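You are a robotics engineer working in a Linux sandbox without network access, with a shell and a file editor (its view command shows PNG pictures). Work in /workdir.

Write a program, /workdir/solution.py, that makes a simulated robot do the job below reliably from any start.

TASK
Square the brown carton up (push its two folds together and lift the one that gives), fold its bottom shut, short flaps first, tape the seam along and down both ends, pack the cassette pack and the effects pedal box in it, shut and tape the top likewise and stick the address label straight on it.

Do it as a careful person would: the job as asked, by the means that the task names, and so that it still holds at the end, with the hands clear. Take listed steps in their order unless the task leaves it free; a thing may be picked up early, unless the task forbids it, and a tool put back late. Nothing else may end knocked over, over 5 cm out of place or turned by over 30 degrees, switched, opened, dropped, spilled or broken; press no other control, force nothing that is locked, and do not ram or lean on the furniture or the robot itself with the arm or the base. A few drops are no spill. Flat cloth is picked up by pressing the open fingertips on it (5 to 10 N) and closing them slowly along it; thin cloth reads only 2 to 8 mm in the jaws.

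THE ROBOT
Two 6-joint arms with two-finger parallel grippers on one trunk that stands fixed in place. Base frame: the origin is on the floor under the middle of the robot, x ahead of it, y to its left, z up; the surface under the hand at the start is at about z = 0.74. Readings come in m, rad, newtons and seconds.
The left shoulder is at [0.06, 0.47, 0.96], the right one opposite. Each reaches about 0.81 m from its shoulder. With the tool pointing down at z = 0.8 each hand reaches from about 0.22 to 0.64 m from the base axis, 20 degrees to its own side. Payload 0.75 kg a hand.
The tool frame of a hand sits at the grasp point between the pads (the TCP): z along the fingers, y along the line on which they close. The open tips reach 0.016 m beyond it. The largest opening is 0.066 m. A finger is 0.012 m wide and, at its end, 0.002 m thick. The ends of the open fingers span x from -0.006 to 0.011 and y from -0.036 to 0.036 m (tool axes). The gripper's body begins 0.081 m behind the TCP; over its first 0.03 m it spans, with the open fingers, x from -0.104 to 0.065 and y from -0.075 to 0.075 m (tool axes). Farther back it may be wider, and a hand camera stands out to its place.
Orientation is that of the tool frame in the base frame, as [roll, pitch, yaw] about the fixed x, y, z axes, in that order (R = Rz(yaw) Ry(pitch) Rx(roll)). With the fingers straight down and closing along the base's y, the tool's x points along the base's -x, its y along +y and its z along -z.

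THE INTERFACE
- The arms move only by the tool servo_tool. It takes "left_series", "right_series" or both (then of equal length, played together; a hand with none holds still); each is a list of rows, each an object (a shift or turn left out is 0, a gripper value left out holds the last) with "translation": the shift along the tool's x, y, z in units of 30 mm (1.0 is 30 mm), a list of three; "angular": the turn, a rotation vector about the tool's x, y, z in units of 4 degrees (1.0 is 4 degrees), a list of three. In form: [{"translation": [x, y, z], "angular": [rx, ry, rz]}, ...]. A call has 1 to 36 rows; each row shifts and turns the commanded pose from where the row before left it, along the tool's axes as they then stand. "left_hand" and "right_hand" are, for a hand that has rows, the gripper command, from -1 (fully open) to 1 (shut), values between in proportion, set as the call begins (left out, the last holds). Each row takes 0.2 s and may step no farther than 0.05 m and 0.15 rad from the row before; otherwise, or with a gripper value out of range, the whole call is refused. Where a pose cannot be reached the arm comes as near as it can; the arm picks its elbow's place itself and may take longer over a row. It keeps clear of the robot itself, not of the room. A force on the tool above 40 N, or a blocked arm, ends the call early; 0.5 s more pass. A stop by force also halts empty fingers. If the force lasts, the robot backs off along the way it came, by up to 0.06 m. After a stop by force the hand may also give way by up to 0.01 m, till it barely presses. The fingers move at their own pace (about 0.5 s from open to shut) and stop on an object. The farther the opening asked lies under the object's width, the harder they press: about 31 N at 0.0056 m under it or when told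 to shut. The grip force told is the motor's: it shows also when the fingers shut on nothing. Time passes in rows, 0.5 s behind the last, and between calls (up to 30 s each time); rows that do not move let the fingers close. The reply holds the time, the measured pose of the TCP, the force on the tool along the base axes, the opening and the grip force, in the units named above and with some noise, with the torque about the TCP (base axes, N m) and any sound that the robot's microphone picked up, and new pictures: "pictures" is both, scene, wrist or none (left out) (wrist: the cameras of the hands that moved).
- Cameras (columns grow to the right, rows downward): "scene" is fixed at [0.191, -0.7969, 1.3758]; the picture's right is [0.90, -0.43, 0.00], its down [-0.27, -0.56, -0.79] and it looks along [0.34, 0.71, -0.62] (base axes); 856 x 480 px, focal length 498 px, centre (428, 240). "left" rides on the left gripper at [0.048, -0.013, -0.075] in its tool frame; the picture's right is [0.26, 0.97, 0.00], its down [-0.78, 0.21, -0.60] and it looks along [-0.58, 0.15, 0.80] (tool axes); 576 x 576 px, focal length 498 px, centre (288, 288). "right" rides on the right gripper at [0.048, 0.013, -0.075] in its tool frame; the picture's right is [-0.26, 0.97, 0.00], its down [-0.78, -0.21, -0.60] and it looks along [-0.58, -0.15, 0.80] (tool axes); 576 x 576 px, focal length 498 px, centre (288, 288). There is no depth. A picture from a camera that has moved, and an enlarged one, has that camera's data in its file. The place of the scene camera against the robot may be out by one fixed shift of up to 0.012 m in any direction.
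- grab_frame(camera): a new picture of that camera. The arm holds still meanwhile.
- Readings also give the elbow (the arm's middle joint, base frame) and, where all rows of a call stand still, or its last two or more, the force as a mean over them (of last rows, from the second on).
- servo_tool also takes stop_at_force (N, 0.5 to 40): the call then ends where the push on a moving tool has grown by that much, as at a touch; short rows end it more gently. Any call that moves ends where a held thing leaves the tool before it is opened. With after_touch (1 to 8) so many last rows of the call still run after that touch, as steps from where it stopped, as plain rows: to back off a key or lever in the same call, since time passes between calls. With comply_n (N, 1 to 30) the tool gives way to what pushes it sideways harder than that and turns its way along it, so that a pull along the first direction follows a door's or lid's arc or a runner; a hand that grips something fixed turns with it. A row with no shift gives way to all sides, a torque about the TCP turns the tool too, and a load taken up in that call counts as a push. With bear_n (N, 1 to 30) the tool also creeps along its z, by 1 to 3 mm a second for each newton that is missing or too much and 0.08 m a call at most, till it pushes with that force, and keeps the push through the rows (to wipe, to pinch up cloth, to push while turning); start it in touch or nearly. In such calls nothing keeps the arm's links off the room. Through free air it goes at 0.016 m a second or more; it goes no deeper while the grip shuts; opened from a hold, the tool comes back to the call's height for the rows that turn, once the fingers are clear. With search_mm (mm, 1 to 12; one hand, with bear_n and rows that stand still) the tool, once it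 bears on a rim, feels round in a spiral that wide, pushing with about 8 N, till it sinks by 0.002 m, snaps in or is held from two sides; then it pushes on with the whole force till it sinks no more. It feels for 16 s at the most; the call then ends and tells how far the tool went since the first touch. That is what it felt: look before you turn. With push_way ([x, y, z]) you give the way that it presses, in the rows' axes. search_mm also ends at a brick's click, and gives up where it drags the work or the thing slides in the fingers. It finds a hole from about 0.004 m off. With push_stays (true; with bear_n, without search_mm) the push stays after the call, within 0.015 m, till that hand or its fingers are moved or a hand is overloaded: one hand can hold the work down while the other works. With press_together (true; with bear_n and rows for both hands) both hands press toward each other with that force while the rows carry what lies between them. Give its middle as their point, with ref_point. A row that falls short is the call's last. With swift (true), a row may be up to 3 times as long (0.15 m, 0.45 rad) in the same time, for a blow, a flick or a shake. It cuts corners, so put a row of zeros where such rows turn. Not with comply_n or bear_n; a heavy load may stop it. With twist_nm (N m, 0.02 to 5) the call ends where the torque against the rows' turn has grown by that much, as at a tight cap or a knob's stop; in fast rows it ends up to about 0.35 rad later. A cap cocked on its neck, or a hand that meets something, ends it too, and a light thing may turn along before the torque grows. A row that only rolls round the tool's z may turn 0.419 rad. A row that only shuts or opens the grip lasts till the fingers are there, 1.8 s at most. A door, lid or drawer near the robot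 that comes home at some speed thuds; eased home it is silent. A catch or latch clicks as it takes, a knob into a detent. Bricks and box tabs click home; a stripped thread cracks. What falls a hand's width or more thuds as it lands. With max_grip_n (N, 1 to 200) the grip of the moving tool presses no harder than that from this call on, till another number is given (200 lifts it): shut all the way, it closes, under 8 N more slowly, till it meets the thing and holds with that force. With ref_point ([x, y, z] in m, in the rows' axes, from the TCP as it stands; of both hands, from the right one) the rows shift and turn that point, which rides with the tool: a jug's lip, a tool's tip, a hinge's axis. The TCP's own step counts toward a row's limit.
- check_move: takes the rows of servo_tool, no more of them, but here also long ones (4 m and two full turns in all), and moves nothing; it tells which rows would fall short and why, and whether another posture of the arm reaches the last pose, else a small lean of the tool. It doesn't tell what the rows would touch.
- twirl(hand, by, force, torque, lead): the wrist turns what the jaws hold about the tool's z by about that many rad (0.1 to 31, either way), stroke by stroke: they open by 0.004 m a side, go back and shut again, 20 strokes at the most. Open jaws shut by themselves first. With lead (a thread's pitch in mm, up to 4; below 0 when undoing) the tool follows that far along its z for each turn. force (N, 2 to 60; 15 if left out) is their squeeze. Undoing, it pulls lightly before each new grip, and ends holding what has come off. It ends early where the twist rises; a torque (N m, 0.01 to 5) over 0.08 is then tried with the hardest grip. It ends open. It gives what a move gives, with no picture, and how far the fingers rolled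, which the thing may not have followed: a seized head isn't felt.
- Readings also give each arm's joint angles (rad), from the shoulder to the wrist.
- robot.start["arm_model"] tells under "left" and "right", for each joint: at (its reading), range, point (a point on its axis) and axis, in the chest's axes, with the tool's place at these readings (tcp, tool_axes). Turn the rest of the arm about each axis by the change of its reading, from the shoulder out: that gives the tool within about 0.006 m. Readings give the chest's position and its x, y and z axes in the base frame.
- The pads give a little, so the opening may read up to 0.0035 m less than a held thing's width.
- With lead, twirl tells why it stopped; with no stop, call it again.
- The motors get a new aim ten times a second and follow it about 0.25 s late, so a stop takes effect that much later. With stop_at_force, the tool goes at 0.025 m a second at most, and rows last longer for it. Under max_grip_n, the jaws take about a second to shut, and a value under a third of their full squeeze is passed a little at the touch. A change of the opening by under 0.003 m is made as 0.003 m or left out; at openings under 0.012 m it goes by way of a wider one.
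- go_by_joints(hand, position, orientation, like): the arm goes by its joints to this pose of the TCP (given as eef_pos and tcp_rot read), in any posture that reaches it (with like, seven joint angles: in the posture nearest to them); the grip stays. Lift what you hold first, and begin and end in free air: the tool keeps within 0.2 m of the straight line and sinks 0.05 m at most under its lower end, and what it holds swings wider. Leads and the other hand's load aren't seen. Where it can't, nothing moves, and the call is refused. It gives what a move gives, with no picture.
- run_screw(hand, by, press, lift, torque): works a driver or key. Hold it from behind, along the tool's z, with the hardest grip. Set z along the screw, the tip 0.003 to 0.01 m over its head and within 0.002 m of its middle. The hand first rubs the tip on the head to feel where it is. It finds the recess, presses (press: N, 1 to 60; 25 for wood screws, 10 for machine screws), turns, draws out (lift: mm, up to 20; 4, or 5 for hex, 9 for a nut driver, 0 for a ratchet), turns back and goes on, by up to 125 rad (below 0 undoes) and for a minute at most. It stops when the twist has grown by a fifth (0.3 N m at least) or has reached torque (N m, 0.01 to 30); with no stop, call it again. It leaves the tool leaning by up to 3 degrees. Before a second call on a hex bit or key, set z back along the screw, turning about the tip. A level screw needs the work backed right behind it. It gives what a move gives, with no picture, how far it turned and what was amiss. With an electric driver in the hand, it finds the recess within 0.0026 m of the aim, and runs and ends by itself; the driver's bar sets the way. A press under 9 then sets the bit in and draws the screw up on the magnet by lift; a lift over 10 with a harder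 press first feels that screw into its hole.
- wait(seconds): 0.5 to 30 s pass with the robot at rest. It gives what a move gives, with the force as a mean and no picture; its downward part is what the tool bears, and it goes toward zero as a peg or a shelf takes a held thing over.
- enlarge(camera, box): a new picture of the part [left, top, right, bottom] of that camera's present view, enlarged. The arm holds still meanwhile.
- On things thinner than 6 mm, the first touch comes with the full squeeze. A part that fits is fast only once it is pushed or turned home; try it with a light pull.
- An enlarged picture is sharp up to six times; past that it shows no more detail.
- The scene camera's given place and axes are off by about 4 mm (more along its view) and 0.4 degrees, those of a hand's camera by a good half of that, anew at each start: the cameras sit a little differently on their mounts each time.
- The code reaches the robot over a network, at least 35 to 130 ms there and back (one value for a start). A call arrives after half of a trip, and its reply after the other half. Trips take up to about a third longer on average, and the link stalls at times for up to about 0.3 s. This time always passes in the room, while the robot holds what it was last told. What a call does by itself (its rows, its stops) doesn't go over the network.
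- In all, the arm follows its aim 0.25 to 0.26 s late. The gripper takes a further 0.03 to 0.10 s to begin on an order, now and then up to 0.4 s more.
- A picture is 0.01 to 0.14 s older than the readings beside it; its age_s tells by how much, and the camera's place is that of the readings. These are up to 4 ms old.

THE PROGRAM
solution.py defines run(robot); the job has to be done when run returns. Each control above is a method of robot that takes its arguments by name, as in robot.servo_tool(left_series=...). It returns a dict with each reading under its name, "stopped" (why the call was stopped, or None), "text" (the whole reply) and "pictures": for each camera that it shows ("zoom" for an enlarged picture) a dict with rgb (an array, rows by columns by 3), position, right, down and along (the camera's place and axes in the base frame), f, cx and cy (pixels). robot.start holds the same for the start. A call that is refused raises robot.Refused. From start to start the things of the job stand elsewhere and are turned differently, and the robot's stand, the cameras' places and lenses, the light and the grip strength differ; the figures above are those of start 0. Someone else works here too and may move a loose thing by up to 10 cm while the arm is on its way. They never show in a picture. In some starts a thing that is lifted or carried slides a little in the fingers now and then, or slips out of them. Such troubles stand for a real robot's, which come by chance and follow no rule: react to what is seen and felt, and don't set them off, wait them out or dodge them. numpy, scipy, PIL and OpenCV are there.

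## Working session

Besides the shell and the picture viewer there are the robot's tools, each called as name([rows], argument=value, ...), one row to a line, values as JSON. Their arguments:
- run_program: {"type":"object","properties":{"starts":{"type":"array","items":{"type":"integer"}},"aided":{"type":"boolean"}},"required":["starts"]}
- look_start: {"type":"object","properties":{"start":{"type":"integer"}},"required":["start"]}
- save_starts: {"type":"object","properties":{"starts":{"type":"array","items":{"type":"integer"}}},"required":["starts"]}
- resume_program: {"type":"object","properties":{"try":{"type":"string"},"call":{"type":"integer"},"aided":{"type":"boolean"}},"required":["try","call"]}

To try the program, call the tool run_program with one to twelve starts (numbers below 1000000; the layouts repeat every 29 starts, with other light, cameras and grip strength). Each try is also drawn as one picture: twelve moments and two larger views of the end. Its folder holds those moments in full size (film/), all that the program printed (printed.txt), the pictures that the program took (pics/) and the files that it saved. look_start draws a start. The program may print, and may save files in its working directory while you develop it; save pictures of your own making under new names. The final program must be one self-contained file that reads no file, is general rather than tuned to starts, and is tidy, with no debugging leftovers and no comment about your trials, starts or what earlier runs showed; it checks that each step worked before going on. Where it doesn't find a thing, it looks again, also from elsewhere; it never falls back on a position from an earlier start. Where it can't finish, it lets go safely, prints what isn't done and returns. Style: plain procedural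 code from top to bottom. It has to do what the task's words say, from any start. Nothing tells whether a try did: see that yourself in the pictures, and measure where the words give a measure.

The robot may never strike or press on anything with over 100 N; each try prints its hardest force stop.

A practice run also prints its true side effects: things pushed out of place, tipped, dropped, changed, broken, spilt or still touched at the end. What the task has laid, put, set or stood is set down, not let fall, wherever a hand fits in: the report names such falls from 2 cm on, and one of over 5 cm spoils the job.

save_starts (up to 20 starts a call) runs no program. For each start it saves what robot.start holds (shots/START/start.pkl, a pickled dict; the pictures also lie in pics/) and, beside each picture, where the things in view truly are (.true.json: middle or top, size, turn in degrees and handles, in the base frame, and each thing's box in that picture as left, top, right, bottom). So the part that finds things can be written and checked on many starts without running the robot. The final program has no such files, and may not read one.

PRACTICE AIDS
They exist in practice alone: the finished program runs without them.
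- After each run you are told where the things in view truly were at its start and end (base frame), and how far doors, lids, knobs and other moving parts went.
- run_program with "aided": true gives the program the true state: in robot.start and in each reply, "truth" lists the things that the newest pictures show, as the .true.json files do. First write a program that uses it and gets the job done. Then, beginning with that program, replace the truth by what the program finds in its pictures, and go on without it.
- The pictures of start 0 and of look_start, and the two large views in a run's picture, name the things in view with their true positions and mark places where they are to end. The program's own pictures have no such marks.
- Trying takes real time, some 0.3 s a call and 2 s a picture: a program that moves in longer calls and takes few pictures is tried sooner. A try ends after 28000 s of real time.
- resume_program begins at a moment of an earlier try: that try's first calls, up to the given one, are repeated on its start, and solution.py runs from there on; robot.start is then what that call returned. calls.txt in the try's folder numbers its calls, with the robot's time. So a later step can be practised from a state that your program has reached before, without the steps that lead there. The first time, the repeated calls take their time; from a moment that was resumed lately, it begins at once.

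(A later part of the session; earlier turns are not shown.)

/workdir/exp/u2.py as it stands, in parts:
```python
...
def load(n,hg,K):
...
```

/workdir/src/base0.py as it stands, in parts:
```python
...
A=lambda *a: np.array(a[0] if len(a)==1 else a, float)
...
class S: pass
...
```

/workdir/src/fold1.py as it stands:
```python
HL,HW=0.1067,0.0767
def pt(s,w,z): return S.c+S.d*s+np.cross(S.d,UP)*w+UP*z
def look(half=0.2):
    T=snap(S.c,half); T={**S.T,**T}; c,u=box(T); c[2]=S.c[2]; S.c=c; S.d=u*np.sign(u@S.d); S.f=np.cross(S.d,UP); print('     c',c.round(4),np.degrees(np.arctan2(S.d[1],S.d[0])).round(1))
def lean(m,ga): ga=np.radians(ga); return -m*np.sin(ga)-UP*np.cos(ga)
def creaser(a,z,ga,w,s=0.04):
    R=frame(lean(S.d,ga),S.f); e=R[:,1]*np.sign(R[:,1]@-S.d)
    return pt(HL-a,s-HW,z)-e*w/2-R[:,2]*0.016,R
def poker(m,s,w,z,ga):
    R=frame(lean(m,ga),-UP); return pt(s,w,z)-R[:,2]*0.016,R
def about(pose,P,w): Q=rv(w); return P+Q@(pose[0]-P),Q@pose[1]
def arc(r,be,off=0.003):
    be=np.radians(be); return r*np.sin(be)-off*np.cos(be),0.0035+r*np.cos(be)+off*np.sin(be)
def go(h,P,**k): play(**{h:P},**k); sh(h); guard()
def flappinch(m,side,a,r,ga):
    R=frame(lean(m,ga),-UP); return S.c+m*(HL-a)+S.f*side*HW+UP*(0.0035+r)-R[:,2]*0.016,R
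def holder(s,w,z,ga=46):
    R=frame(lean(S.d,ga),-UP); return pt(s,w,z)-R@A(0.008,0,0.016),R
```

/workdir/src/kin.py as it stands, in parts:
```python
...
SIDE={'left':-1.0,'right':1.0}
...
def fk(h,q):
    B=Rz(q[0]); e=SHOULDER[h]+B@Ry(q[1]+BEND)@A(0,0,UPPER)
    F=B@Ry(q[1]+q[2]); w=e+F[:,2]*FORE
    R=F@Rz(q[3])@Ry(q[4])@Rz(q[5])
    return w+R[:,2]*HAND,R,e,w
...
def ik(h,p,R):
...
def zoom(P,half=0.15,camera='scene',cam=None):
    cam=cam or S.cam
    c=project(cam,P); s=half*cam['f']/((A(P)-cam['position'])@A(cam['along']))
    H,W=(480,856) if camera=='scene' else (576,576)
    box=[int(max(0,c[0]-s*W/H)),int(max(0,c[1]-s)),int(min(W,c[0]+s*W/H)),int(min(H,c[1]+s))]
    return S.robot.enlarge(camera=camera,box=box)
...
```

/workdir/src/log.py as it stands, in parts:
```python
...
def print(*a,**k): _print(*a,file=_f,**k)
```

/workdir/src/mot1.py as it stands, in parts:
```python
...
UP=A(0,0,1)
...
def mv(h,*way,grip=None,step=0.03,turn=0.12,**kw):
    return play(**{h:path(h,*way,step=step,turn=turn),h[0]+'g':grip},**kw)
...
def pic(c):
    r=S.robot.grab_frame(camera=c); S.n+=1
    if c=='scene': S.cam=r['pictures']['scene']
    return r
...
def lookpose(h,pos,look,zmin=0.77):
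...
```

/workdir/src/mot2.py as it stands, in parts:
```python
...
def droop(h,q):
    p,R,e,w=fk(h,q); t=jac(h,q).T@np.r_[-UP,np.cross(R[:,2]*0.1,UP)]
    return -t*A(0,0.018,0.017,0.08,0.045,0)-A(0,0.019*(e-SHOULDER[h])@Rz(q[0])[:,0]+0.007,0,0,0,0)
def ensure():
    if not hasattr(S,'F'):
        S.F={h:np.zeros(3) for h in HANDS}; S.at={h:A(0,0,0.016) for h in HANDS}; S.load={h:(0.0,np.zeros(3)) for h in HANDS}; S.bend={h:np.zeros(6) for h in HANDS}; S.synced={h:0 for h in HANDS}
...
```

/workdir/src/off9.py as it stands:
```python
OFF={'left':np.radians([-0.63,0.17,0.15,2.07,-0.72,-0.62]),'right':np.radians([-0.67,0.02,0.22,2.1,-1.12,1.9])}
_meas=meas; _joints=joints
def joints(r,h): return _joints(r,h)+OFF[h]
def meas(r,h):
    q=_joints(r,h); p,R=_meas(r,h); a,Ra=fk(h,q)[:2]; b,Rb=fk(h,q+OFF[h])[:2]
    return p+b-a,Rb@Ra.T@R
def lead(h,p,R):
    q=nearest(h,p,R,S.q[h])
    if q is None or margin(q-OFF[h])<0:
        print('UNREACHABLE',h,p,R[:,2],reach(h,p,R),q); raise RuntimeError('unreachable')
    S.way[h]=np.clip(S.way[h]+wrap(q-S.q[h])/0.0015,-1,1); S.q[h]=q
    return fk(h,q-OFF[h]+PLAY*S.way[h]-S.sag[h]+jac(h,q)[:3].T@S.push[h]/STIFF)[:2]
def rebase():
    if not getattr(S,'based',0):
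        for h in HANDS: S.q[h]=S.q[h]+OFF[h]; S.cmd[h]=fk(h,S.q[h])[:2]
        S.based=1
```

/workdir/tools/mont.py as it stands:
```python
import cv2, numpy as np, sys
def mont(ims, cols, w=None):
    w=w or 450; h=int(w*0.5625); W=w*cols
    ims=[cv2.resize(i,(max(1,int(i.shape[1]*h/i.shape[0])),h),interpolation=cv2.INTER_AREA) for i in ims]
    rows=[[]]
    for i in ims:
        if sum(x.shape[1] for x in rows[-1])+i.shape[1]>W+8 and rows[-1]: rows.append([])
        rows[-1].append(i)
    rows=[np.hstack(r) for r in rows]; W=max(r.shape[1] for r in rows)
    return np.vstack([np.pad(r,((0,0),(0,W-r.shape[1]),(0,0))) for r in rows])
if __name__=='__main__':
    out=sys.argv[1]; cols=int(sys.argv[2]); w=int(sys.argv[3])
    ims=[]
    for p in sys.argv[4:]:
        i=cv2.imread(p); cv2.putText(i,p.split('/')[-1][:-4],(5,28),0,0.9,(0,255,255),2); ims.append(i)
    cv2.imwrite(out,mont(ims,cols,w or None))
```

```bash
cd /workdir; for f in s1 p1 f11 f14 t13 t14 r1; do echo "#### $f"; cat exp/$f.py; done
```

```text
#### s1
def run(robot):
    a=np.radians(-90); u=A(np.cos(a),np.sin(a),0); v=A(-u[1],u[0],0); c=A(0.49,-0.055,0.74)
    hz=unit(v+0.55*u); Rl=frame(hz*0.72-UP*0.69,np.cross(UP,hz)); 
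    tip=c+u*0.015-v*0.14; pl=tip-Rl[:,2]*0.016
    jmv('left',pl+UP*0.12,Rl,grip=1); mv('left',pl+UP*0.02); settle('left'); touch('left',coarse=0.016); sh('left'); z0=meas(S.r,'left')[0][2]
    mv('left',A(pl[0],pl[1],z0+0.0055)); settle('left'); sh('left'); pic('left')
    mv('left',S.cmd['left'][0]+v*0.02,step=0.003); sh('left'); pic('left'); tr(S.r)
    mv('left',S.cmd['left'][0]-UP*0.012,step=0.004); sh('left'); pic('left'); T=snap(c+u*0.07); c=A(T['brown carton']['centre']); c[2]=0.74
    Rr=frame(-u*np.cos(0.7)-UP*np.sin(0.7),v); low=Rr[:,1]*np.sign(-Rr[2,1])*0.034+Rr[:,2]*0.016
    p=c+u*0.275-v*0.02-low
    jmv('right',p+UP*0.1,Rr,grip=-1); mv('right',p+UP*0.02); settle('right'); touch('right',coarse=0.016); sh('right')
    mv('right',S.cmd['right'][0]-u*0.035+UP*0.003,step=0.004); sh('right'); snap(c+u*0.07)
    for a0,a1 in ((0,10),(10,25),(25,50),(50,90)):
        P=[]
        for a in np.radians(np.arange(a0+2.5,a1+1,2.5)):
            P.append((c+u*0.105-v*0.02+0.135*(u*np.cos(a)+UP*np.sin(a))-low,Rr))
        play(right=P); sh('right'); sh('left'); T=snap(c+u*0.07)
        if T['brown carton left wall']['now']<a1*0.4: break
#### p1
def run(robot):
    T=snap(A(0.46,-0.147,0.8)); c,u=cpose(T); v=np.cross(UP,u)
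    mboth(lambda h:(S.cmd[h][0]+UP*0.16-SIDE[h]*u*-0.04,S.cmd[h][1]))
    b=A(T['brown carton back wall']['centre']); print(b)
    for s in (1,-1):
        R=frame(v,u*s); print(s,ik('right',b-v*0.06,R), ik('right',A(0.42,-0.175,0.93),Rz(-np.pi/2)@rv(-u*np.pi/2)@R))
    R=frame(v,u); Rt=rv(-u*0.3)@R
    jmv('right',b-v*0.17+UP*0.12,Rt,grip=-1); mv('right',(b-v*0.16+UP*0.01,Rt),(b-v*0.12,rv(-u*0.15)@R),(b-v*0.09,R)); settle('right'); pic('right')
    mv('right',b-v*0.058,step=0.008); settle('right'); mv('right',S.cmd['right'][0],grip=1); sh('right'); pic('right'); snap(c)
    p=S.cmd['right'][0]
    mv('right',p+UP*0.08,step=0.01); sh('right'); snap(c)
    R2=rv(-u*np.pi/2)@R
    mv('right',(A(0.47,-0.17,0.99),R2),turn=0.08); sh('right'); snap(c)
    mv('right',(A(0.42,-0.185,0.97),Rz(-np.pi/2)@R2),turn=0.08); sh('right'); snap(c)
    mv('right',A(0.42,-0.185,0.923),step=0.008); sh('right'); snap(c)
    mv('right',S.cmd['right'][0],grip=0); mv('right',S.cmd['right'][0]+UP*0.12); snap(c)
#### f11
def run(robot):
    w=0.066; S.ang=dict(B=0,near=0,far=0)
    jmv('left',*creaser(-0.06,0.1,35,w),grip=opening(w)); mv('left',creaser(-0.02,0.062,35,w)); settle('left')
    go('left',[creaser(*k,w) for k in keys([(-0.02,0.062,35),(0.005,0.062,35),(0.02,0.057,35),(0.042,0.04,25)],4)]); snap(S.c)
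    go('left',[creaser(*k,w) for k in keys([(0.042,0.04,25),(0.048,0.0,22)],5)]); snap(S.c)
    go('left',[creaser(*k,w) for k in keys([(0.048,0.0,22),(0.05,-0.03,22)],5)]); snap(S.c)
    for w in (0.052,0.04,0.028,0.016):
        go('left',[creaser(w*0.93-0.002,-0.032,22,w)],lg=opening(w))
    look(); robot.wait(seconds=12); snap(S.c); pic('left')
    go('left',[creaser(*k,0.055) for k in keys([(0.016,-0.032,22),(0.045,-0.03,22),(0.04,0.03,25),(0.0,0.06,35)],3)],lg=opening(0.055)); look()
#### f14
def swing(side,b0,b1,drop=0.006):
    P0=S.cmd['left']; n=int(np.ceil(abs(b1-b0)/5))
    go('left',[about(P0,pt(0,side*HW,0.0035-drop),-side*S.d*np.radians((b1-b0)*k/n)) for k in range(1,n+1)])
def take(side):
    jmv('left',*flappinch(S.d,side,-0.05,0.075,80),grip=opening(0.04),flip=1); mv('left',flappinch(S.d,side,-0.012,0.064,80)); settle('left'); print(np.degrees(S.q['left']).round())
    mv('left',flappinch(S.d,side,0.03,0.057,80),step=0.01); mv('left',S.cmd['left'][0],grip=1); sh('left')
def leave(side):
    S.robot.wait(seconds=8); snap(S.c); swing(side,76,48); p,R=S.cmd['left']; mv('left',p+UP*0.005,grip=opening(0.018)); mv('left',p+UP*0.005-R[:,2]*0.07,step=0.012); look()
def run(robot):
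    mv('left',creaser(-0.05,0.09,45,0.055)); S.ang=dict(B=0,near=0)
    take(1); S.ang=None
    p,R=S.cmd['right']; mv('right',(p+UP*0.01-S.f*0.005,rv(np.cross(UP,S.f)*-0.08)@R),step=0.004); mv('right',S.cmd['right'][0],grip=0); mv('right',S.cmd['right'][0]+UP*0.11)
    mv('left',S.cmd['left'][0]-UP*0.006,step=0.004); look(); S.ang=dict(near=0,far=0)
    f=lambda a,z,w=-0.012:poker(unit(-S.d-S.f*np.clip((0.045-a)*7,0,0.6)),a-HL,w,z,50)
    jmv('right',*f(-0.05,0.11),grip=1); mv('right',f(-0.02,0.062)); settle('right')
    go('right',[f(*k) for k in keys([(-0.02,0.062),(0.005,0.062),(0.025,0.057),(0.045,0.038),(0.055,0.01),(0.055,-0.01)],4)]); look(); S.ang=dict(near=0)
    swing(1,0,45)
    go('right',[f(*k) for k in keys([(0.055,-0.01),(0.05,0.005),(0.03,0.02),(-0.005,0.04)],3)]); mv('right',S.cmd['right'][0]+A(0,-0.08,0.03),S.cmd['right'][0]+A(-0.1,-0.15,0.05))
    swing(1,45,76); leave(1); S.ang=dict(far=45)
    take(-1); mv('left',S.cmd['left'][0]-UP*0.006,step=0.004); swing(-1,0,76); leave(-1); S.ang=dict(A=90)
    jmv('left',*holder(0.13,0.0,0.11),grip=-1,flip=0); mv('left',holder(0.06,0.0,0.07)); settle('left')
    go('left',path('left',holder(0.06,0,0.02),step=0.008)); look()
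    go('left',path('left',holder(0.06,0,-0.018),step=0.005),lg=opening(0.05)); look()
    u=dirn(10); v=np.cross(UP,u); gc=A(0.529,-0.486,0.769)
    R=frame(lean(-u,40),u); p=gc-u*0.043-v*0.017; p[2]=0.765; S.ang=None
    jmv('right',p+UP*0.12,R,grip=opening(0.05),flip=0)
    mv('right',p+UP*0.04,step=0.015); settle('right'); mv('right',p,step=0.01); settle('right'); mv('right',p,p,p,grip=1); sh('right')
    Rg=np.column_stack([u,v,UP]); S.g=(R.T@(gc+Rg@ROLLER-p),R.T@Rg)
    mv('right',p+UP*0.1,p+UP*0.2,step=0.01); gunsee(0.2)
    S.armed=1; S.ang=dict(A=90)
    jmv('right',*gpose(pt(-0.17,0,0.03),S.d,80),flip=0); gunsee(0.2); print(np.degrees(S.q['right']).round()); pic('right'); pic('left')
#### t13
def run(robot):
    E=0.1085; r=0.0115; sync('right'); S.load['right']=(2.5,S.g[0]*0.45); S.k=(-0.17,0.025,80,0,0)
    mv('right',gpose(rp(-0.17,0.025),S.d,80))
    gm((-0.15,-0.02,110,0,0),(-0.135,-0.055,125,0,0),step=0.01); settle('right'); gunsee(0.2); gs(S.k)
    gm((-E-r,-0.055,125,0,0),left=push('left',-UP*12))
    gm((-E-r,-0.055,125,5.5,0))
    gm((-E-r,-0.03,125,5.5,1))
    gm((-E-r,-0.01,125,5.5,1)); look()
    gm((-E-r,-0.01,125,0,0),(-E-r-0.003,0.01,115,0,0),(-E-0.005,0.022,95,0,0),(-0.098,0.02,80,0,0)); 
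    gm((-0.098,r,80,0,0),(-0.098,r,80,0,-7))
    gm((-0.05,r,74,1,-7)); gm((0.01,r,70,1,-7)); look()
    play(left=push('left',0*UP)); mv('left',holder(0.06,0,0.01),holder(0.075,0,0.025),holder(0.12,0.0,0.035),step=0.006); sync('left')
    jmv('left',*side(0.04,0.08,0.08),grip=1); mv('left',side(0.015,0.05,0.042)); settle('left')
    mv('left',side(0.006,0.05,0.042),step=0.005); play(left=push('left',-UP*22)); sh('left')
    gm((0.06,r,56,1,-7)); gm((0.098,r,45,1,-7))
    gm((0.098,r,45,0,0),(0.105,0.018,42,0,0),(E+0.012,0.012,38,0,0),(E+r+0.004,-0.012,32,0,0)); look()
    gm((E+r,-0.012,32,0,0),(E+r,-0.012,32,-5,0))
    gm((E+r,-0.035,28,-5,-1)); gm((E+r,-0.055,25,-5,-1)); look()
    for el in (35,45,55,65): gm((E+r,-0.055,el,-4,0))
    gm((E+r,-0.055,65,0,0),(E+r+0.015,-0.06,65,0,0)); gm((E+r+0.015,-0.085,65,0,0)); look()
#### t14
def run(robot):
    E=0.1085; r=0.0115
    play(left=push('left',-UP*22)); sh('left')
    gm((0.06,r,56,1,-9)); gm((0.098,r,45,1,-9))
    gm((0.098,r,45,0,0),(0.105,0.024,42,0,0),(E+0.024,0.02,38,0,0)); gm((E+r+0.012,-0.012,32,0,0)); look()
    gm((E+r,-0.012,32,0,0),(E+r,-0.012,32,-5.5,0))
    gm((E+r,-0.035,28,-5.5,-1)); gm((E+r,-0.055,25,-5.5,-1)); look()
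    for el in (35,45,55): gm((E+r,-0.055,el,-4,0))
    gm((E+r,-0.055,55,0,0),(E+r+0.015,-0.06,55,0,0)); gm((E+r+0.015,-0.085,55,0,0)); look()
#### r1
def run(robot):
    play(left=push('left',0*UP)); mv('left',side(0.03,0.06,0.05),side(0.08,0.12,0.1),step=0.01); sync('left')
    S.ang=dict(A=90)
    mv('left',S.cmd['left'][0]+A(-0.02,0.1,0.05))
    gm((0.16,-0.06,55,0,0),(0.16,0.06,55,0,0),step=0.02); gunsee(0.2)
    u=dirn(10); v=np.cross(UP,u); gc=A(0.529,-0.486,0.769); Rg=np.column_stack([u,v,UP])
    R=Rg@S.g[1].T; p=gc+Rg@ROLLER-R@S.g[0]; print('p',p,'R',R[:,2])
    mv('right',gpose(pt(-0.05,0,0.08),S.d,70))
    jmv('right',p+UP*0.2,R,flip=0); S.ang=None; mv('right',p+UP*0.03,step=0.015); settle('right'); gunsee(0.2)
    for z in (0.015,0.005,0,-0.004):
        mv('right',p+UP*z,step=0.005); sh('right'); snap(gc,0.2,('red tape gun',))
    S.load['right']=(0,np.zeros(3))
    mv('right',S.cmd['right'][0],grip=opening(0.05)); mv('right',S.cmd['right'][0]+UP*0.12,step=0.015); S.armed=0; snap(gc,0.2,('red tape gun',))
    for h,m in (('right',-S.d),('left',S.d)):
        P=S.c+m*0.11-UP*0.03; L=lookpose(h,P+m*0.16+UP*0.08+(S.f*-0.05 if h=='left' else S.f*-0.1),P,0.83)
        if L: jmv(h,L[0]+UP*0.1,L[1]); mv(h,L[0]); pic(h); mv(h,L[0]+UP*0.1)
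```

```bash
cd /workdir; for f in fl4 u2 u3 cal1; do echo "#### $f"; cat exp/$f.py; done; cat tools/dry.py; cat tools/last.sh
```

```text
#### fl4
def pivot(C,yaw,gap=0.0,F=0.0,la=33,az=45):
    d=dirn(yaw); e=UP*np.cos(np.radians(az))-np.cross(d,UP)*np.sin(np.radians(az)); la=np.radians(la)
    x=np.cross(d,e); R=frame(d*np.cos(la)-e*np.sin(la),-x*np.sign(x[2]))
    return C-d*(0.1085+gap+0.001)-R@A(0.001,0,0.016),R,d*F
def driver(C,yaw,th,gap=0.0,F=0.0):
    d=dirn(yaw); e=rv(d*np.radians(th))@UP; la=np.radians(6)*e[2]
    R=frame(-d*np.cos(la)-e*np.sin(la),e)
    return C+d*(0.1085+gap+0.0005)-R@A(0.001,0,0.016),R,-d*F
def do(K,n,half=0.25):
    P=[[a+(b-a)*t for a,b in zip(K[i],K[i+1])] for i in range(len(K)-1) for t in np.arange(1,n+1)/n]
    play(left=[driver(C,y,th,g,F) for C,y,th,g,F in P],right=[pivot(C,y,g,F) for C,y,th,g,F in P]); shb(); print(np.degrees(S.q['left']).round(),np.degrees(S.q['right']).round()); snap(K[-1][0],half)
def run(robot):
    S.ang=dict(A=90); look(); y0=np.degrees(np.arctan2(S.d[1],S.d[0])); C0=pt(0,0,0); C0[2]=0.848; t0=-25; sg=-1
    S.at={h:A(0,0,0.016) for h in HANDS}
    jmv('right',*pivot(C0+UP*0.08-S.f*0.05,y0,0.025)[:2],grip=1,flip=0); mv('right',pivot(C0-S.f*0.02,y0,0.02)[:2],pivot(C0,y0,0.012)[:2],step=0.015); settle('right')
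    jmv('left',*driver(C0+UP*0.1,y0,t0,0.05)[:2],grip=-1,flip=1); mv('left',driver(C0,y0,t0,0.03)[:2],driver(C0,y0,t0,0.012)[:2],step=0.015); settle('left'); print(np.degrees(S.q['left']).round(),np.degrees(S.q['right']).round())
    S.ang=None
    C1=A(0.45,-0.135,0.91); C2=A(0.45,-0.13,0.81); F=10
    K=[(C0,y0,t0,0.012,0),(C0,y0,t0,0,0),(C0,y0,t0,0,F),(C0+UP*0.03,y0,t0,0,F),(C1,130,t0,0,F),(C1,130,t0+sg*90,0,F),(C1,130,t0+sg*180,0,F),(C2+UP*0.03,130,t0+sg*180,0,F),(C2,130,t0+sg*180,0,F),(C2,130,t0+sg*180,0,0),(C2,130,t0+sg*180,0.02,0)]
    do(K[0:3],4); do(K[2:4],6)
    if not hasattr(robot,'rb') or S.T['brown carton']['centre'][2]<0.88 and 'Fake' not in str(robot.rb): return
    do(K[3:5],6); do(K[4:6],16); do(K[5:7],16); do(K[6:8],10); do(K[7:9],8); do(K[8:11],4)
#### u2
GOODS={'effects pedal box':(0.105,0.052,0.048),'cassette pack':(0.112,0.054,0.070)}
def item(n):
    t=S.T[n]; return A(t['centre']),dirn(t['yaw'])
def stage(n):
    L,W,H=GOODS[n]; c,u=item(n); st=pt(0.195,0.06,0); best=None
    for la in (0,10,20):
        for sg in (1,-1):
          for s2 in (1,-1):
            p=A(c[0],c[1],0.74+H-0.015); R=frame(lean(u*sg,la),-u*sg); p2=A(st[0],st[1],p[2]); R2=frame(lean(S.f*s2,la),-S.f*s2)
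            Q=[ik('left',x+UP*z,Y) for x,Y in ((p,R),(p2,R2)) for z in (0,0.1)]
            if all(Q):
                sc=min(min(margin(q[0]) for q in Q),reach('left',p+UP*0.1,R)*20,reach('left',p2+UP*0.1,R2)*20)
                if best is None or sc>best[0]: best=(sc,p,R,p2,R2)
    sc,p,R,p2,R2=best; print('score',sc)
    jmv('left',p+UP*0.1,R,grip=-1,flip=0); mv('left',p+UP*0.03,step=0.015); settle('left'); mv('left',p,step=0.01); mv('left',p,grip=1,max_grip_n=200); sh('left')
    mv('left',p+UP*0.1,step=0.015); jmv('left',p2+UP*0.1,R2,flip=0); mv('left',p2+UP*0.02,step=0.015); mv('left',p2-UP*0.002,step=0.006); sh('left'); mv('left',S.cmd['left'][0],grip=-1); mv('left',p2+UP*0.12)
    S.T[n]={**S.T[n],'centre':list(st),'yaw':39}; jmv('left',A(0.33,0.25,0.95),DOWN,flip=0); snap(st,0.25,(n,))
def load(n,hg,K):
    L,W,H=GOODS[n]; c,u=item(n); u=u*np.sign(u@S.f); la=27
    R=frame(lean(-u,la),-UP); p=A(c[0],c[1],0.74+hg)+u*0.02
    jmv('right',p+UP*0.17,R,grip=-1,flip=0); mv('right',p+UP*0.04,step=0.02); mv('right',p,step=0.01); mv('right',p,grip=1,max_grip_n=200); sh('right')
    mv('right',p+UP*0.2,step=0.02); snap(st if 0 else S.c,0.25,(n,))
    def pose(s,w,z,ta,la=27):
        Q=rv(np.cross(UP,S.d)*np.radians(ta)); e=S.d*np.sign(ta)*W/2
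        q=pt(s,w,0); q[2]=0.748+z; return q+e+Q@(UP*hg-e),Q@frame(lean(-S.f,la),-UP)
    mv('right',pose(*K[0]),step=0.02); 
    for k in K[1:]: mv('right',pose(*k),step=0.008); sh('right',str(k))
    mv('right',S.cmd['right'][0],grip=-1); k=K[-1]; mv('right',pose(k[0],k[1],k[2]+0.04,k[3]),pose(k[0],k[1]+0.005,0.19,k[3]),step=0.012); mv('right',S.cmd['right'][0]+A(-0.05,-0.2,0)); snap(S.c,0.25,tuple(GOODS))
def run1(robot):
    sync('left'); sync('right'); S.c[2]=0.8395; look(); S.ang=dict(A=0,B=0,near=0,far=0)
    mv('left',S.cmd['left'][0]+S.d*0.02+UP*0.05,S.cmd['left'][0]+S.d*0.04+UP*0.17); mv('right',S.cmd['right'][0]-S.f*0.08-S.d*0.02+UP*0.2)
    p,R=A(0.33,0.25,0.95),DOWN; q=ik('left',p,R)[0]
    jmv('left',p,R,flip=0); snap(S.c,0.35)
    n='effects pedal box'; stage(n); load(n,0.046,[(-0.03,0.035,0.19,8,15),(-0.04,0.035,0.04,8,15),(-0.04,0.035,0.012,8),(-0.04,0.035,0.001,8)])
    n='cassette pack'; stage(n); load(n,0.06,[(0.025,0.035,0.19,-5,15),(0.028,0.035,0.03,-5,15),(0.028,0.035,0.006,-5),(-0.008,0.035,0.006,0),(-0.008,0.035,-0.002,0)])
def swing(side,b0,b1,drop=0.006):
    P0=S.cmd['left']; n=int(np.ceil(abs(b1-b0)/5))
    go('left',[about(P0,pt(0,side*HW,0.0035-drop),-side*S.d*np.radians((b1-b0)*k/n)) for k in range(1,n+1)])
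def take(side):
    jmv('left',*flappinch(S.d,side,-0.05,0.075,80),grip=opening(0.04),flip=1); mv('left',flappinch(S.d,side,-0.012,0.064,80)); settle('left'); print(np.degrees(S.q['left']).round())
    mv('left',flappinch(S.d,side,0.03,0.057,80),step=0.01); mv('left',S.cmd['left'][0],grip=1); sh('left')
def leave(side):
    S.robot.wait(seconds=8); snap(S.c); swing(side,76,48); p,R=S.cmd['left']; mv('left',p+UP*0.005,grip=opening(0.018)); mv('left',p+UP*0.005-R[:,2]*0.07,step=0.012); look()
def run(robot):
    run1(robot); look()
    R=frame(lean(-S.d,0),S.d); p=pt(-0.045,-HW,-0.007)-R[:,2]*0.016
    jmv('right',p+UP*0.12,R,grip=0,flip=0); mv('right',p+UP*0.09); settle('right')
    mv('right',(p,R),step=0.015); settle('right'); mv('right',p,grip=1); look()
    mv('right',(p-UP*0.01+S.f*0.005,rv(np.cross(UP,S.f)*0.08)@R),step=0.004); sh('right'); look()
    w=0.066; S.ang=dict(B=0,near=0,far=0)
    jmv('left',*creaser(-0.06,0.1,35,w),grip=opening(w),flip=0); mv('left',creaser(-0.02,0.062,35,w)); settle('left')
    go('left',[creaser(*k,w) for k in keys([(-0.02,0.062,35),(0.005,0.062,35),(0.02,0.057,35),(0.042,0.04,25)],4)]); snap(S.c)
    go('left',[creaser(*k,w) for k in keys([(0.042,0.04,25),(0.048,0.0,22)],5)]); snap(S.c)
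    go('left',[creaser(*k,w) for k in keys([(0.048,0.0,22),(0.05,-0.03,22)],5)]); snap(S.c)
    for w in (0.052,0.04,0.028,0.016):
        go('left',[creaser(w*0.93-0.002,-0.032,22,w)],lg=opening(w))
    look(); robot.wait(seconds=12); snap(S.c); pic('left')
    go('left',[creaser(*k,0.055) for k in keys([(0.016,-0.032,22),(0.045,-0.03,22),(0.04,0.03,25),(0.0,0.06,35)],3)],lg=opening(0.055)); look()
    mv('left',creaser(-0.05,0.09,45,0.055)); S.ang=dict(B=0,near=0)
    take(1); S.ang=None
    p,R=S.cmd['right']; mv('right',(p+UP*0.01-S.f*0.005,rv(np.cross(UP,S.f)*-0.08)@R),step=0.004); mv('right',S.cmd['right'][0],grip=0); mv('right',S.cmd['right'][0]+UP*0.11)
    mv('left',S.cmd['left'][0]-UP*0.006,step=0.004); look(); S.ang=dict(near=0,far=0)
    f=lambda a,z,w=-0.012:poker(unit(-S.d-S.f*np.clip((0.045-a)*7,0,0.6)),a-HL,w,z,50)
    jmv('right',*f(-0.05,0.11),grip=1); mv('right',f(-0.02,0.062)); settle('right')
    go('right',[f(*k) for k in keys([(-0.02,0.062),(0.005,0.062),(0.025,0.057),(0.045,0.038),(0.055,0.01),(0.055,-0.01)],4)]); look(); S.ang=dict(near=0)
    swing(1,0,45)
    go('right',[f(*k) for k in keys([(0.055,-0.01),(0.05,0.005),(0.03,0.02),(-0.005,0.04)],3)]); mv('right',S.cmd['right'][0]+A(0,-0.08,0.03),S.cmd['right'][0]+A(-0.1,-0.15,0.05))
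    swing(1,45,76); leave(1); S.ang=dict(far=45)
    take(-1); mv('left',S.cmd['left'][0]-UP*0.006,step=0.004); swing(-1,0,76); leave(-1); S.ang=dict(A=90)
    jmv('left',*holder(0.13,0.0,0.11),grip=-1,flip=0); mv('left',holder(0.06,0.0,0.07)); settle('left')
    go('left',path('left',holder(0.06,0,0.02),step=0.008)); look()
    go('left',path('left',holder(0.06,0,-0.018),step=0.005),lg=opening(0.05)); look()
    u=dirn(11); v=np.cross(UP,u); gc=A(S.T['red tape gun']['centre'])
    R=frame(lean(-u,40),u); p=gc-u*0.043-v*0.017; p[2]=0.765; S.ang=None
    jmv('right',p+UP*0.12,R,grip=opening(0.05),flip=0)
    mv('right',p+UP*0.04,step=0.015); settle('right'); mv('right',p,step=0.01); settle('right'); mv('right',p,p,p,grip=1); sh('right')
    Rg=np.column_stack([u,v,UP]); S.g=(R.T@(gc+Rg@ROLLER-p),R.T@Rg)
    mv('right',p+UP*0.1,p+UP*0.2,step=0.01); gunsee(0.2)
    S.armed=1; S.ang=dict(A=90)
    jmv('right',*gpose(pt(-0.17,0,0.11),S.d,80),flip=0); gunsee(0.2); print(np.degrees(S.q['right']).round()); pic('right'); pic('left')
#### u3
def run(robot):
    E=0.1085; r=0.0115; sync('right'); S.load['right']=(2.5,S.g[0]*0.45); S.k=(-0.17,0.11,80,0,0)
    gm((-0.17,0.025,80,0,0),(-0.15,-0.02,110,0,0),(-0.135,-0.05,125,0,0),step=0.01); settle('right'); gunsee(0.2); gs(S.k)
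    gm((-E-r,-0.055,125,0,0),left=push('left',-UP*12))
    gm((-E-r,-0.055,125,5.5,0))
    gm((-E-r,-0.03,125,5.5,1))
    gm((-E-r,-0.01,125,5.5,1)); look()
    gm((-E-r,-0.01,125,0,0),(-E-r-0.003,0.01,115,0,0),(-E-0.005,0.022,95,0,0),(-0.098,0.02,80,0,0)); 
    gm((-0.098,r,80,0,0),(-0.098,r,80,0,-7))
    gm((-0.05,r,74,1,-7)); gm((0.01,r,70,1,-7)); look()
    play(left=push('left',0*UP)); mv('left',holder(0.06,0,0.01),holder(0.075,0,0.025),holder(0.12,0.0,0.035),step=0.006); sync('left')
    jmv('left',*side(0.04,0.08,0.08),grip=1); mv('left',side(0.015,0.05,0.042)); settle('left')
    mv('left',side(0.006,0.05,0.042),step=0.005); play(left=push('left',-UP*22)); sh('left')
    gm((0.06,r,56,1,-9)); gm((0.098,r,45,1,-9))
    gm((0.098,r,45,0,0),(0.105,0.024,42,0,0),(E+0.024,0.02,38,0,0)); gm((E+r+0.012,-0.012,32,0,0)); look()
    gm((E+r,-0.012,32,0,0),(E+r,-0.012,32,-5.5,0))
    gm((E+r,-0.035,28,-5.5,-1)); gm((E+r,-0.055,25,-5.5,-1)); look()
    for el in (35,45,55): gm((E+r,-0.055,el,-4,0))
    gm((E+r,-0.055,55,0,0),(E+r+0.015,-0.06,55,0,0)); gm((E+r+0.025,-0.07,55,0,0)); look()
    play(left=push('left',0*UP)); mv('left',side(0.03,0.06,0.05),side(0.08,0.12,0.1),step=0.01); sync('left')
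    mv('left',S.cmd['left'][0]+A(-0.02,0.1,0.05))
    gm((0.16,-0.06,55,0,0),(0.16,0.1,55,0,0),step=0.02); gunsee(0.2)
    u=dirn(10); v=np.cross(UP,u); gc=A(0.529,-0.486,0.769); Rg=np.column_stack([u,v,UP])
    R=Rg@S.g[1].T; p=gc+Rg@ROLLER-R@S.g[0]
    mv('right',gpose(pt(-0.05,0,0.15),S.d,70))
    jmv('right',p+UP*0.2,R,flip=0); S.ang=None; mv('right',p+UP*0.03,step=0.015); settle('right'); mv('right',p+UP*0.001,step=0.005); sh('right')
    S.load['right']=(0,np.zeros(3))
    mv('right',S.cmd['right'][0],grip=opening(0.05)); mv('right',S.cmd['right'][0]+UP*0.15,step=0.015); S.armed=0; snap(gc,0.2,('red tape gun',))
    P=S.c+S.d*0.11-UP*0.03; L=lookpose('left',P+S.d*0.16+UP*0.1,P,0.83); jmv('left',L[0]+UP*0.05,L[1],grip=-1); pic('left')
    P=A(0.59,0.24,0.815); L=lookpose('left',P+A(-0.16,0.0,0.06),P,0.80); jmv('left',L[0]+UP*0.05,L[1],grip=-1); mv('left',L[0]); pic('left'); zoom(P,0.08)
    L=lookpose('left',P+A(-0.03,0.16,0.04),P,0.80); mv('left',S.cmd['left'][0]+UP*0.1); jmv('left',L[0]+UP*0.1,L[1],grip=-1); mv('left',L[0]); r=pic('left'); print([t for t in r['truth'] if 'label' in t['name']])
#### cal1
def run(robot):
    rng=np.random.default_rng(1); L=A(0.76,-0.15,0.83); out=[]
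    park={h:(A(0.33,-SIDE[h]*0.42,1.05),DOWN) for h in HANDS}
    jboth(lambda h:park[h],lg=-1,rg=-1)
    r=robot.grab_frame(camera='scene'); out.append(('scene',r['pictures']['scene'],None,None))
    r=robot.enlarge(camera='scene',box=[214,0,700,272]); out.append(('scene',r['pictures']['zoom'],None,None))
    for h in HANDS:
        pc,Ct=cam_in_tool(h); n=0
        while n<15:
            pos=A(rng.uniform(0.25,0.5),-SIDE[h]*rng.uniform(-0.15,0.35)-0.1,rng.uniform(0.92,1.15))
            al=unit(L+rng.normal(0,0.05,3)-pos); x=rv(al*rng.uniform(0,6.28))@unit(np.cross(al,UP))
            R=np.column_stack([x,np.cross(al,x),al])@Ct.T; p=pos-R@pc
            s=ik(h,p,R)
            if not s or margin(s[0])<0.15 or reach(h,p,R)<0.01 or abs(s[0][4])<0.2 or abs(s[0][3])>2: continue
            P=jpath(h,p,R,0)
            K=A([[0,0.036,0.016],[0,-0.036,0.016],[0.065,0,-0.075],[-0.104,0,-0.1],[0,0.075,-0.08],[0,-0.075,-0.08],[0,0,-0.2]])
            W=np.concatenate([a+K@b.T for a,b in P])
            if W[:,2].min()<0.87 or W[:,0].max()>0.6 or W[:,0].min()<0.17 or len(P)>30 or min(reach(h,*x) for x in P)<0.004: continue
            try: play(**{h:P})
            except RuntimeError: print('bad'); continue
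            r=robot.grab_frame(camera=h); n+=1
            out.append((h,r['pictures'][h],{k:v for k,v in r.items() if k.startswith(h)},S.way[h].copy()))
        jmv(h,*park[h],flip=0)
    pickle.dump(out,open('cal.pkl','wb'))
import os,sys,pickle,base64,numpy as np,tempfile
src=open('/workdir/solution.py').read(); os.chdir(tempfile.mkdtemp())
g={}; exec(src,g); S=g['S']; Rot=g['Rot']
st=pickle.load(open('/workdir/shots/9/start.pkl','rb'))
if g['RESUME']: st.update(pickle.loads(base64.b64decode(g['RESUME']))[1]['rd'])
class Fake:
    start=st
    class Refused(Exception): pass
    def rep(s):
        r=dict(st); r['text']=''; r['stopped']=None; r['truth']=[t for t in getattr(S,'T',{}).values() if t['name']!='red tape gun' or not getattr(S,'armed',0)]
        for h in ('left','right'):
            p,R=g['fk'](h,S.q[h]-g.get('OFF',{h:0})[h])[:2]; r[h+'_eef_pos']=list(p); r[h+'_tcp_rot']=list(Rot.from_matrix(R).as_euler('xyz'))
            q=(S.q[h]-g.get('OFF',{h:0})[h])*g['A'](g['SIDE'][h],1,1,g['SIDE'][h],1,g['SIDE'][h]); r[h+'_joint angles']=[q[0],q[1],0,*q[2:]]
        r['pictures']={k:v for k,v in st['pictures'].items()}; r['pictures']['zoom']=st['pictures']['scene']
        return r
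    def __getattr__(s,n): return lambda **k:s.rep()
sys.path.insert(0,'/workdir/tools'); import coll
W={h:st[h+'_width'] for h in ('left','right')}; worst={}
_play=g['play']
def play(left=None,right=None,lg=None,rg=None,**kw):
    for h,x in (('left',lg),('right',rg)):
        if x is not None: W[h]=max(0.003,(1-x)*0.033)
    q=dict(S.q); P={'left':left or [],'right':right or []}; n=max(map(len,P.values())); rep={}
    for k in sorted({*range(0,n,2),n-1}):
        for h in P:
            if P[h]:
                x=g['nearest'](h,*P[h][min(k,len(P[h])-1)][:2],q[h]); q[h]=q[h] if x is None else x
        M={h:coll.arm(h,q[h],W[h],g['fk']) for h in P}
        if getattr(S,'g',None) is not None and getattr(S,'armed',0):
            p,R=g['fk']('right',q['right'])[:2]; M['right'].update(coll.gun(p+R@S.g[0],R@S.g[1]))
        D={('L'+a,'R'+b):v for (a,b),v in coll.dist(M['left'],M['right'],0.015).items()}
        if getattr(S,'ang',None):
            C=coll.carton(S.c,S.d,S.ang); C['table']=coll.bx([0.3,-1,0.7],[1,1,0.74])
            for h in P:
                if P[h]: D.update({(h[0].upper()+a,b):v for (a,b),v in coll.dist({k:v for k,v in M[h].items() if k[:2] not in ('f+','f-') or int(k[2])>3},C,0.004).items()})
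            for h in P:
                if P[h]: D.update({(h[0].upper()+a[:2]+'tip',b):v for (a,b),v in coll.dist({k:v for k,v in M[h].items() if k[:2] in ('f+','f-') and int(k[2])<=3},{k:v for k,v in C.items() if k[0]=='w'},0.003).items()})
        for key,v in D.items():
            key=tuple(x[:3] if x[1:3] in ('f+','f-') and len(x)==4 else x for x in key); rep[key]=min(rep.get(key,1),v)
    if rep:
        import traceback; ln=[f.lineno for f in traceback.extract_stack() if f.name=='run' and f.filename=='<string>'][-1]
        print('  near',src.split('\n')[ln-1].strip()[:50],'|',' '.join(f'{a}/{b}:{v*1000:.0f}' for (a,b),v in sorted(rep.items(),key=lambda x:x[1])[:5]))
    return _play(left,right,lg,rg,**kw)
g['play']=play
g['run'](Fake()); t=open('log.txt').read()
if 'UNREACH' in t or 'Error' in t:
    print('DRY FAIL',[l for l in t.split('\n') if 'UNREACH' in l]); print('\n'.join(l for l in t.split('\n')[-30:] if 'in run' in l or 'Error' in l or l.startswith('    ') and '~' not in l and '^^' not in l)[-700:])
else: print('dry ok'); print(' '.join(l for l in t.split('\n') if l.startswith('[') and l.endswith('.]')))
#!/bin/bash
# usage: last.sh [cols] [width] [pattern] [lastN]
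d=$(ls -d /workdir/runs/*/ | sort | tail -1); echo $d; cat $d/printed.txt $d/log.txt | grep -v 'mean force' | cut -c1-260
python3 /workdir/tools/mont.py /workdir/view/a.png ${1:-3} ${2:-450} $(ls $d/pics/*.png | grep -v '/000_' | grep -E "${3:-png}" | tail -${4:-6})
```

View /workdir/shots/9/pics/000_scene.png

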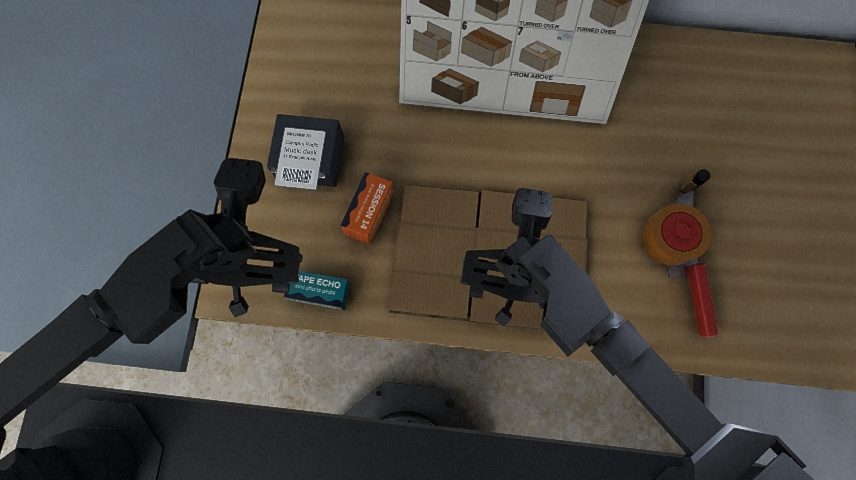

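```bash
cd /workdir; tail -30 runs/086_start9/log.txt | cut -c1-250; cat runs/086_start9/printed.txt | tail -20; python3 - <<'E'
import json
t=json.load(open('/workdir/shots/9/pics/000_scene.true.json'))
for x in (t if isinstance(t,list) else t.get('things',t)): print(x)
E
tail -12 runs/086_start9/calls.txt | cut -c1-200
```

```text
[477] [ 0.12  -0.055 55.    -4.     0.   ] roller s,w,z [119.6  -0.6 -57.7] el 53.2 F [10.6  6.  -3. ] L [-0.2 -0.9 27.7] T 0.54 0.0221
[478] [ 0.135 -0.06  55.     0.     0.   ] roller s,w,z [135.7  -0.5 -61.3] el 55.2 F [-5.8 -5.7 -5.1] L [-1.3  0.  28.1] T 0.28 0.0221
[479] [ 0.145 -0.07  55.     0.     0.   ] roller s,w,z [145.2  -1.4 -72. ] el 55.2 F [-6.4 -6.  -4.5] L [-0.9 -0.  28.1] T 0.27 0.0221
   T[480]: brown carton [0.386, -0.188, 0.792] yaw 128.0 tilt 90 | bb=90 bt=90 bw=91 fb=90 ft=90 lb=90 lt=90 rb=90 rt=100 rw=89 
     c [ 0.446  -0.14    0.8395] 128.0
[485] [ 0.16  0.1  55.    0.    0.  ] roller s,w,z [161.5  -0.3  97.9] el 54.9 F [-6.8 -7.4 -8.1] L [-5.6  2.3 -2.2] T 0.34 0.0221
   roller [ 0.343 -0.007  0.94 ] u [ 0.33 -0.42 -0.85] w [-0.78 -0.62  0.  ] in tool [122.  43. 141.] rot psi 52.0 yaw 3.2 roll -0.2
   text: ['heard: rip']
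STOPPED stopped in row 5 (right hand): the force on the tool passed its limit at 40 N (the reading
   text: ['heard: snap']
[493]  r p [ 0.488 -0.514  0.762] err [ 1.6 -1.2  1.6] [-0.1  0.1 -0.2] F [-5.5, 0.5, 4.7] w 0.0218 32.9
   T[496]: red tape gun [0.53, -0.487, 0.769] yaw 13.0 tilt 0 | bb=90 bt=90 bw=91 ft=90 lt=90 lw=89 rb=90 rt=100 rw=89 
   text: ["left hand out of reach, approached as far as the arm can: row 11 (row 11: the arm can't take that pose from this posture; short by 0.003 m and 0.017 rad)"]
Traceback (most recent call last):
  File "solution.py", line 423, in run
    try: _run(p)
         ~~~~^^^
  File "solution.py", line 400, in run
    P=S.c+S.d*0.11-UP*0.03; L=lookpose('left',P+S.d*0.16+UP*0.1,P,0.83); jmv('left',L[0]+UP*0.05,L[1],grip=-1); pic('left')
                                                                         ~~~^^^^^^^^^^^^^^^^^^^^^^^^^^^^^^^^^^
  File "solution.py", line 162, in jmv
    def jmv(h,p2,R2,grip=None,flip=None,**kw): return play(**{h:jpath(h,p2,R2,flip),h[0]+'g':grip},**kw)
                                                      ~~~~^^^^^^^^^^^^^^^^^^^^^^^^^^^^^^^^^^^^^^^^^^^^^^
  File "solution.py", line 247, in play
    r=_play1(*a,**k)
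  File "solution.py", line 132, in play
    if 'out of reach' in S.r['text']: raise RuntimeError('desync')
                                      ^^^^^^^^^^^^^^^^^^^^^^^^^^^^
RuntimeError: desync

{'name': 'brown carton', 'centre': [0.49, -0.055, 0.742], 'size': [0.21, 0.101, 0.004], 'yaw': -90.0, 'tilt': 0, 'foot_top_z': [0.74, 0.743]}
{'name': 'cassette pack', 'centre': [0.548, 0.108, 0.775], 'size': [0.112, 0.054, 0.07], 'yaw': 164.0, 'tilt': 0, 'foot_top_z': [0.74, 0.81], 'box': [340, 172, 394, 245]}
{'name': 'brown carton inside', 'top': [0.445, -0.055, 0.818], 'size': [0.198, 0.138], 'yaw': -90.0}
{'name': 'effects pedal box', 'centre': [0.387, 0.18, 0.764], 'size': [0.105, 0.052, 0.048], 'yaw': -94.0, 'tilt': 0, 'foot_top_z': [0.74, 0.788], 'box': [284, 271, 351, 311]}
{'name': 'address label', 'centre': [0.62, 0.24, 0.815], 'size': [0.076, 0.114, 0.0], 'yaw': -90.0, 'tilt': 0, 'foot_top_z': [0.814, 0.816], 'box': [275, 128, 325, 189]}
{'name': 'brown carton back bottom flap', 'centre': [0.401, -0.205, 0.751], 'handles': [[0.371, -0.239, 0.751]], 'moves': 'turns', 'axis': [0.0, -1.0, 0.0], 'pivot': [0.439, -0.205, 0.751], 'now': 0.0, 'shut_open': [90.0, 0.0], 'box': [470, 290, 543, 329]}
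{'name': 'brown carton front bottom flap', 'centre': [0.401, -0.055, 0.742], 'handles': [[0.371, -0.021, 0.742]], 'moves': 'turns', 'axis': [0.0, 1.0, 0.0], 'pivot': [0.439, -0.055, 0.742], 'now': 0.0, 'shut_open': [90.0, 0.0], 'box': [389, 297, 499, 325]}
{'name': 'brown carton back wall', 'centre': [0.49, -0.205, 0.751], 'moves': 'turns', 'axis': [-1.0, 0.0, 0.0], 'pivot': [0.49, -0.31, 0.749], 'now': 178.0, 'shut_open': [90.0, 0.0], 'box': [475, 227, 588, 277]}
{'name': 'brown carton left bottom flap', 'centre': [0.405, -0.025, 0.748], 'handles': [[0.375, -0.049, 0.749]], 'moves': 'turns', 'axis': [0.0, -1.0, 0.03], 'pivot': [0.443, -0.025, 0.748], 'now': 0.0, 'shut_open': [90.0, 0.0], 'box': [389, 270, 470, 319]}
{'name': 'brown carton left wall', 'centre': [0.49, -0.025, 0.748], 'moves': 'turns', 'axis': [-1.0, 0.0, 0.0], 'pivot': [0.49, -0.1, 0.749], 'now': 2.0, 'shut_open': [90.0, 0.0], 'box': [392, 222, 477, 277]}
{'name': 'brown carton back top flap', 'centre': [0.579, -0.205, 0.751], 'handles': [[0.609, -0.205, 0.751]], 'moves': 'turns', 'axis': [0.0, 1.0, 0.0], 'pivot': [0.541, -0.205, 0.751], 'now': 0.0, 'shut_open': [90.0, 0.0], 'box': [479, 190, 587, 239]}
{'name': 'brown carton front top flap', 'centre': [0.579, -0.055, 0.742], 'handles': [[0.609, -0.055, 0.742]], 'moves': 'turns', 'axis': [0.0, -1.0, 0.0], 'pivot': [0.541, -0.055, 0.742], 'now': 0.0, 'shut_open': [90.0, 0.0], 'box': [405, 184, 482, 229]}
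{'name': 'brown carton left top flap', 'centre': [0.575, -0.025, 0.748], 'handles': [[0.605, -0.025, 0.748]], 'moves': 'turns', 'axis': [0.0, 1.0, -0.03], 'pivot': [0.537, -0.025, 0.748], 'now': 0.0, 'shut_open': [90.0, 0.0], 'box': [400, 185, 479, 230]}
{'name': 'label feeder', 'centre': [0.646, 0.24, 0.777], 'size': [0.12, 0.118, 0.075], 'yaw': -90.0, 'tilt': 0, 'foot_top_z': [0.74, 0.815], 'box': [267, 114, 345, 187]}
{'name': 'red tape gun', 'centre': [0.529, -0.486, 0.769], 'size': [0.307, 0.125, 0.058], 'yaw': 10.0, 'tilt': 0, 'foot_top_z': [0.74, 0.798], 'handles': [[0.44, -0.519, 0.769]], 'box': [642, 169, 718, 337]}
486 925.1 s enlarge
487 926.6 s servo_tool
488 934.5 s servo_tool
489 935.3 s servo_tool
490 938.3 s servo_tool
491 939.1 s servo_tool
492 939.9 s servo_tool
493 941.7 s servo_tool
494 942.5 s servo_tool
495 945.3 s servo_tool
496 945.4 s enlarge
497 948.4 s servo_tool
```

```bash
cd /workdir; cat > exp/b1.py <<'E'
def gbj(h,p,R,flip=0,q=None):
    ensure(); q=ik(h,p,R)[flip] if q is None else q; qq=q-OFF[h]; pp,RR=fk(h,qq+droop(h,q))[:2]; s=SIDE[h]; j=qq*A(s,1,1,s,1,s)
    S.r=S.robot.go_by_joints(hand=h,position=[float(x) for x in pp],orientation=[float(x) for x in Rot.from_matrix(RR).as_euler('xyz')],like=[j[0],j[1],0,*map(float,j[2:])])
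    S.sent[h]=(pp,RR); S.sag[h]*=0; S.synced[h]=1; S.cmd[h]=(p,R); S.q[h]=q; S.way[h]*=0
def run(robot):
    print(np.degrees(S.q['left']).round(),np.degrees(joints(S.r,'left')).round())
    mv('left',S.cmd['left'][0],grip=-1)
    P=S.c+S.d*0.11-UP*0.03; L=lookpose('left',P+S.d*0.16+UP*0.1,P,0.83); gbj('left',L[0]+UP*0.05,L[1]); pic('left')
    P=A(0.59,0.24,0.815); L=lookpose('left',P+A(-0.16,0.0,0.06),P,0.80); gbj('left',L[0]+UP*0.05,L[1]); mv('left',L[0]); pic('left'); zoom(P,0.08)
    L=lookpose('left',P+A(-0.03,0.16,0.04),P,0.80); mv('left',S.cmd['left'][0]+UP*0.1); gbj('left',L[0]+UP*0.1,L[1]); mv('left',L[0]); r=pic('left'); print([t for t in r['truth'] if 'label' in t['name']])
    P=S.c-S.d*0.11-UP*0.03; L=lookpose('right',P-S.d*0.12-S.f*0.1+UP*0.1,P,0.83); gbj('right',L[0]+UP*0.05,L[1]); pic('right')
    zoom(A(0.75,-0.15,0.83),0.15); pic('scene')
E
./mk.sh -r 086_start9 496 src/off9.py src/mot2.py src/fold0.py src/fold1.py src/gun0.py src/tape0.py exp/b1.py
```

```text
dry ok
[-24.  21.  97. 114. -63. -74.] [-24.  22.  97. 115. -63. -75.]
```

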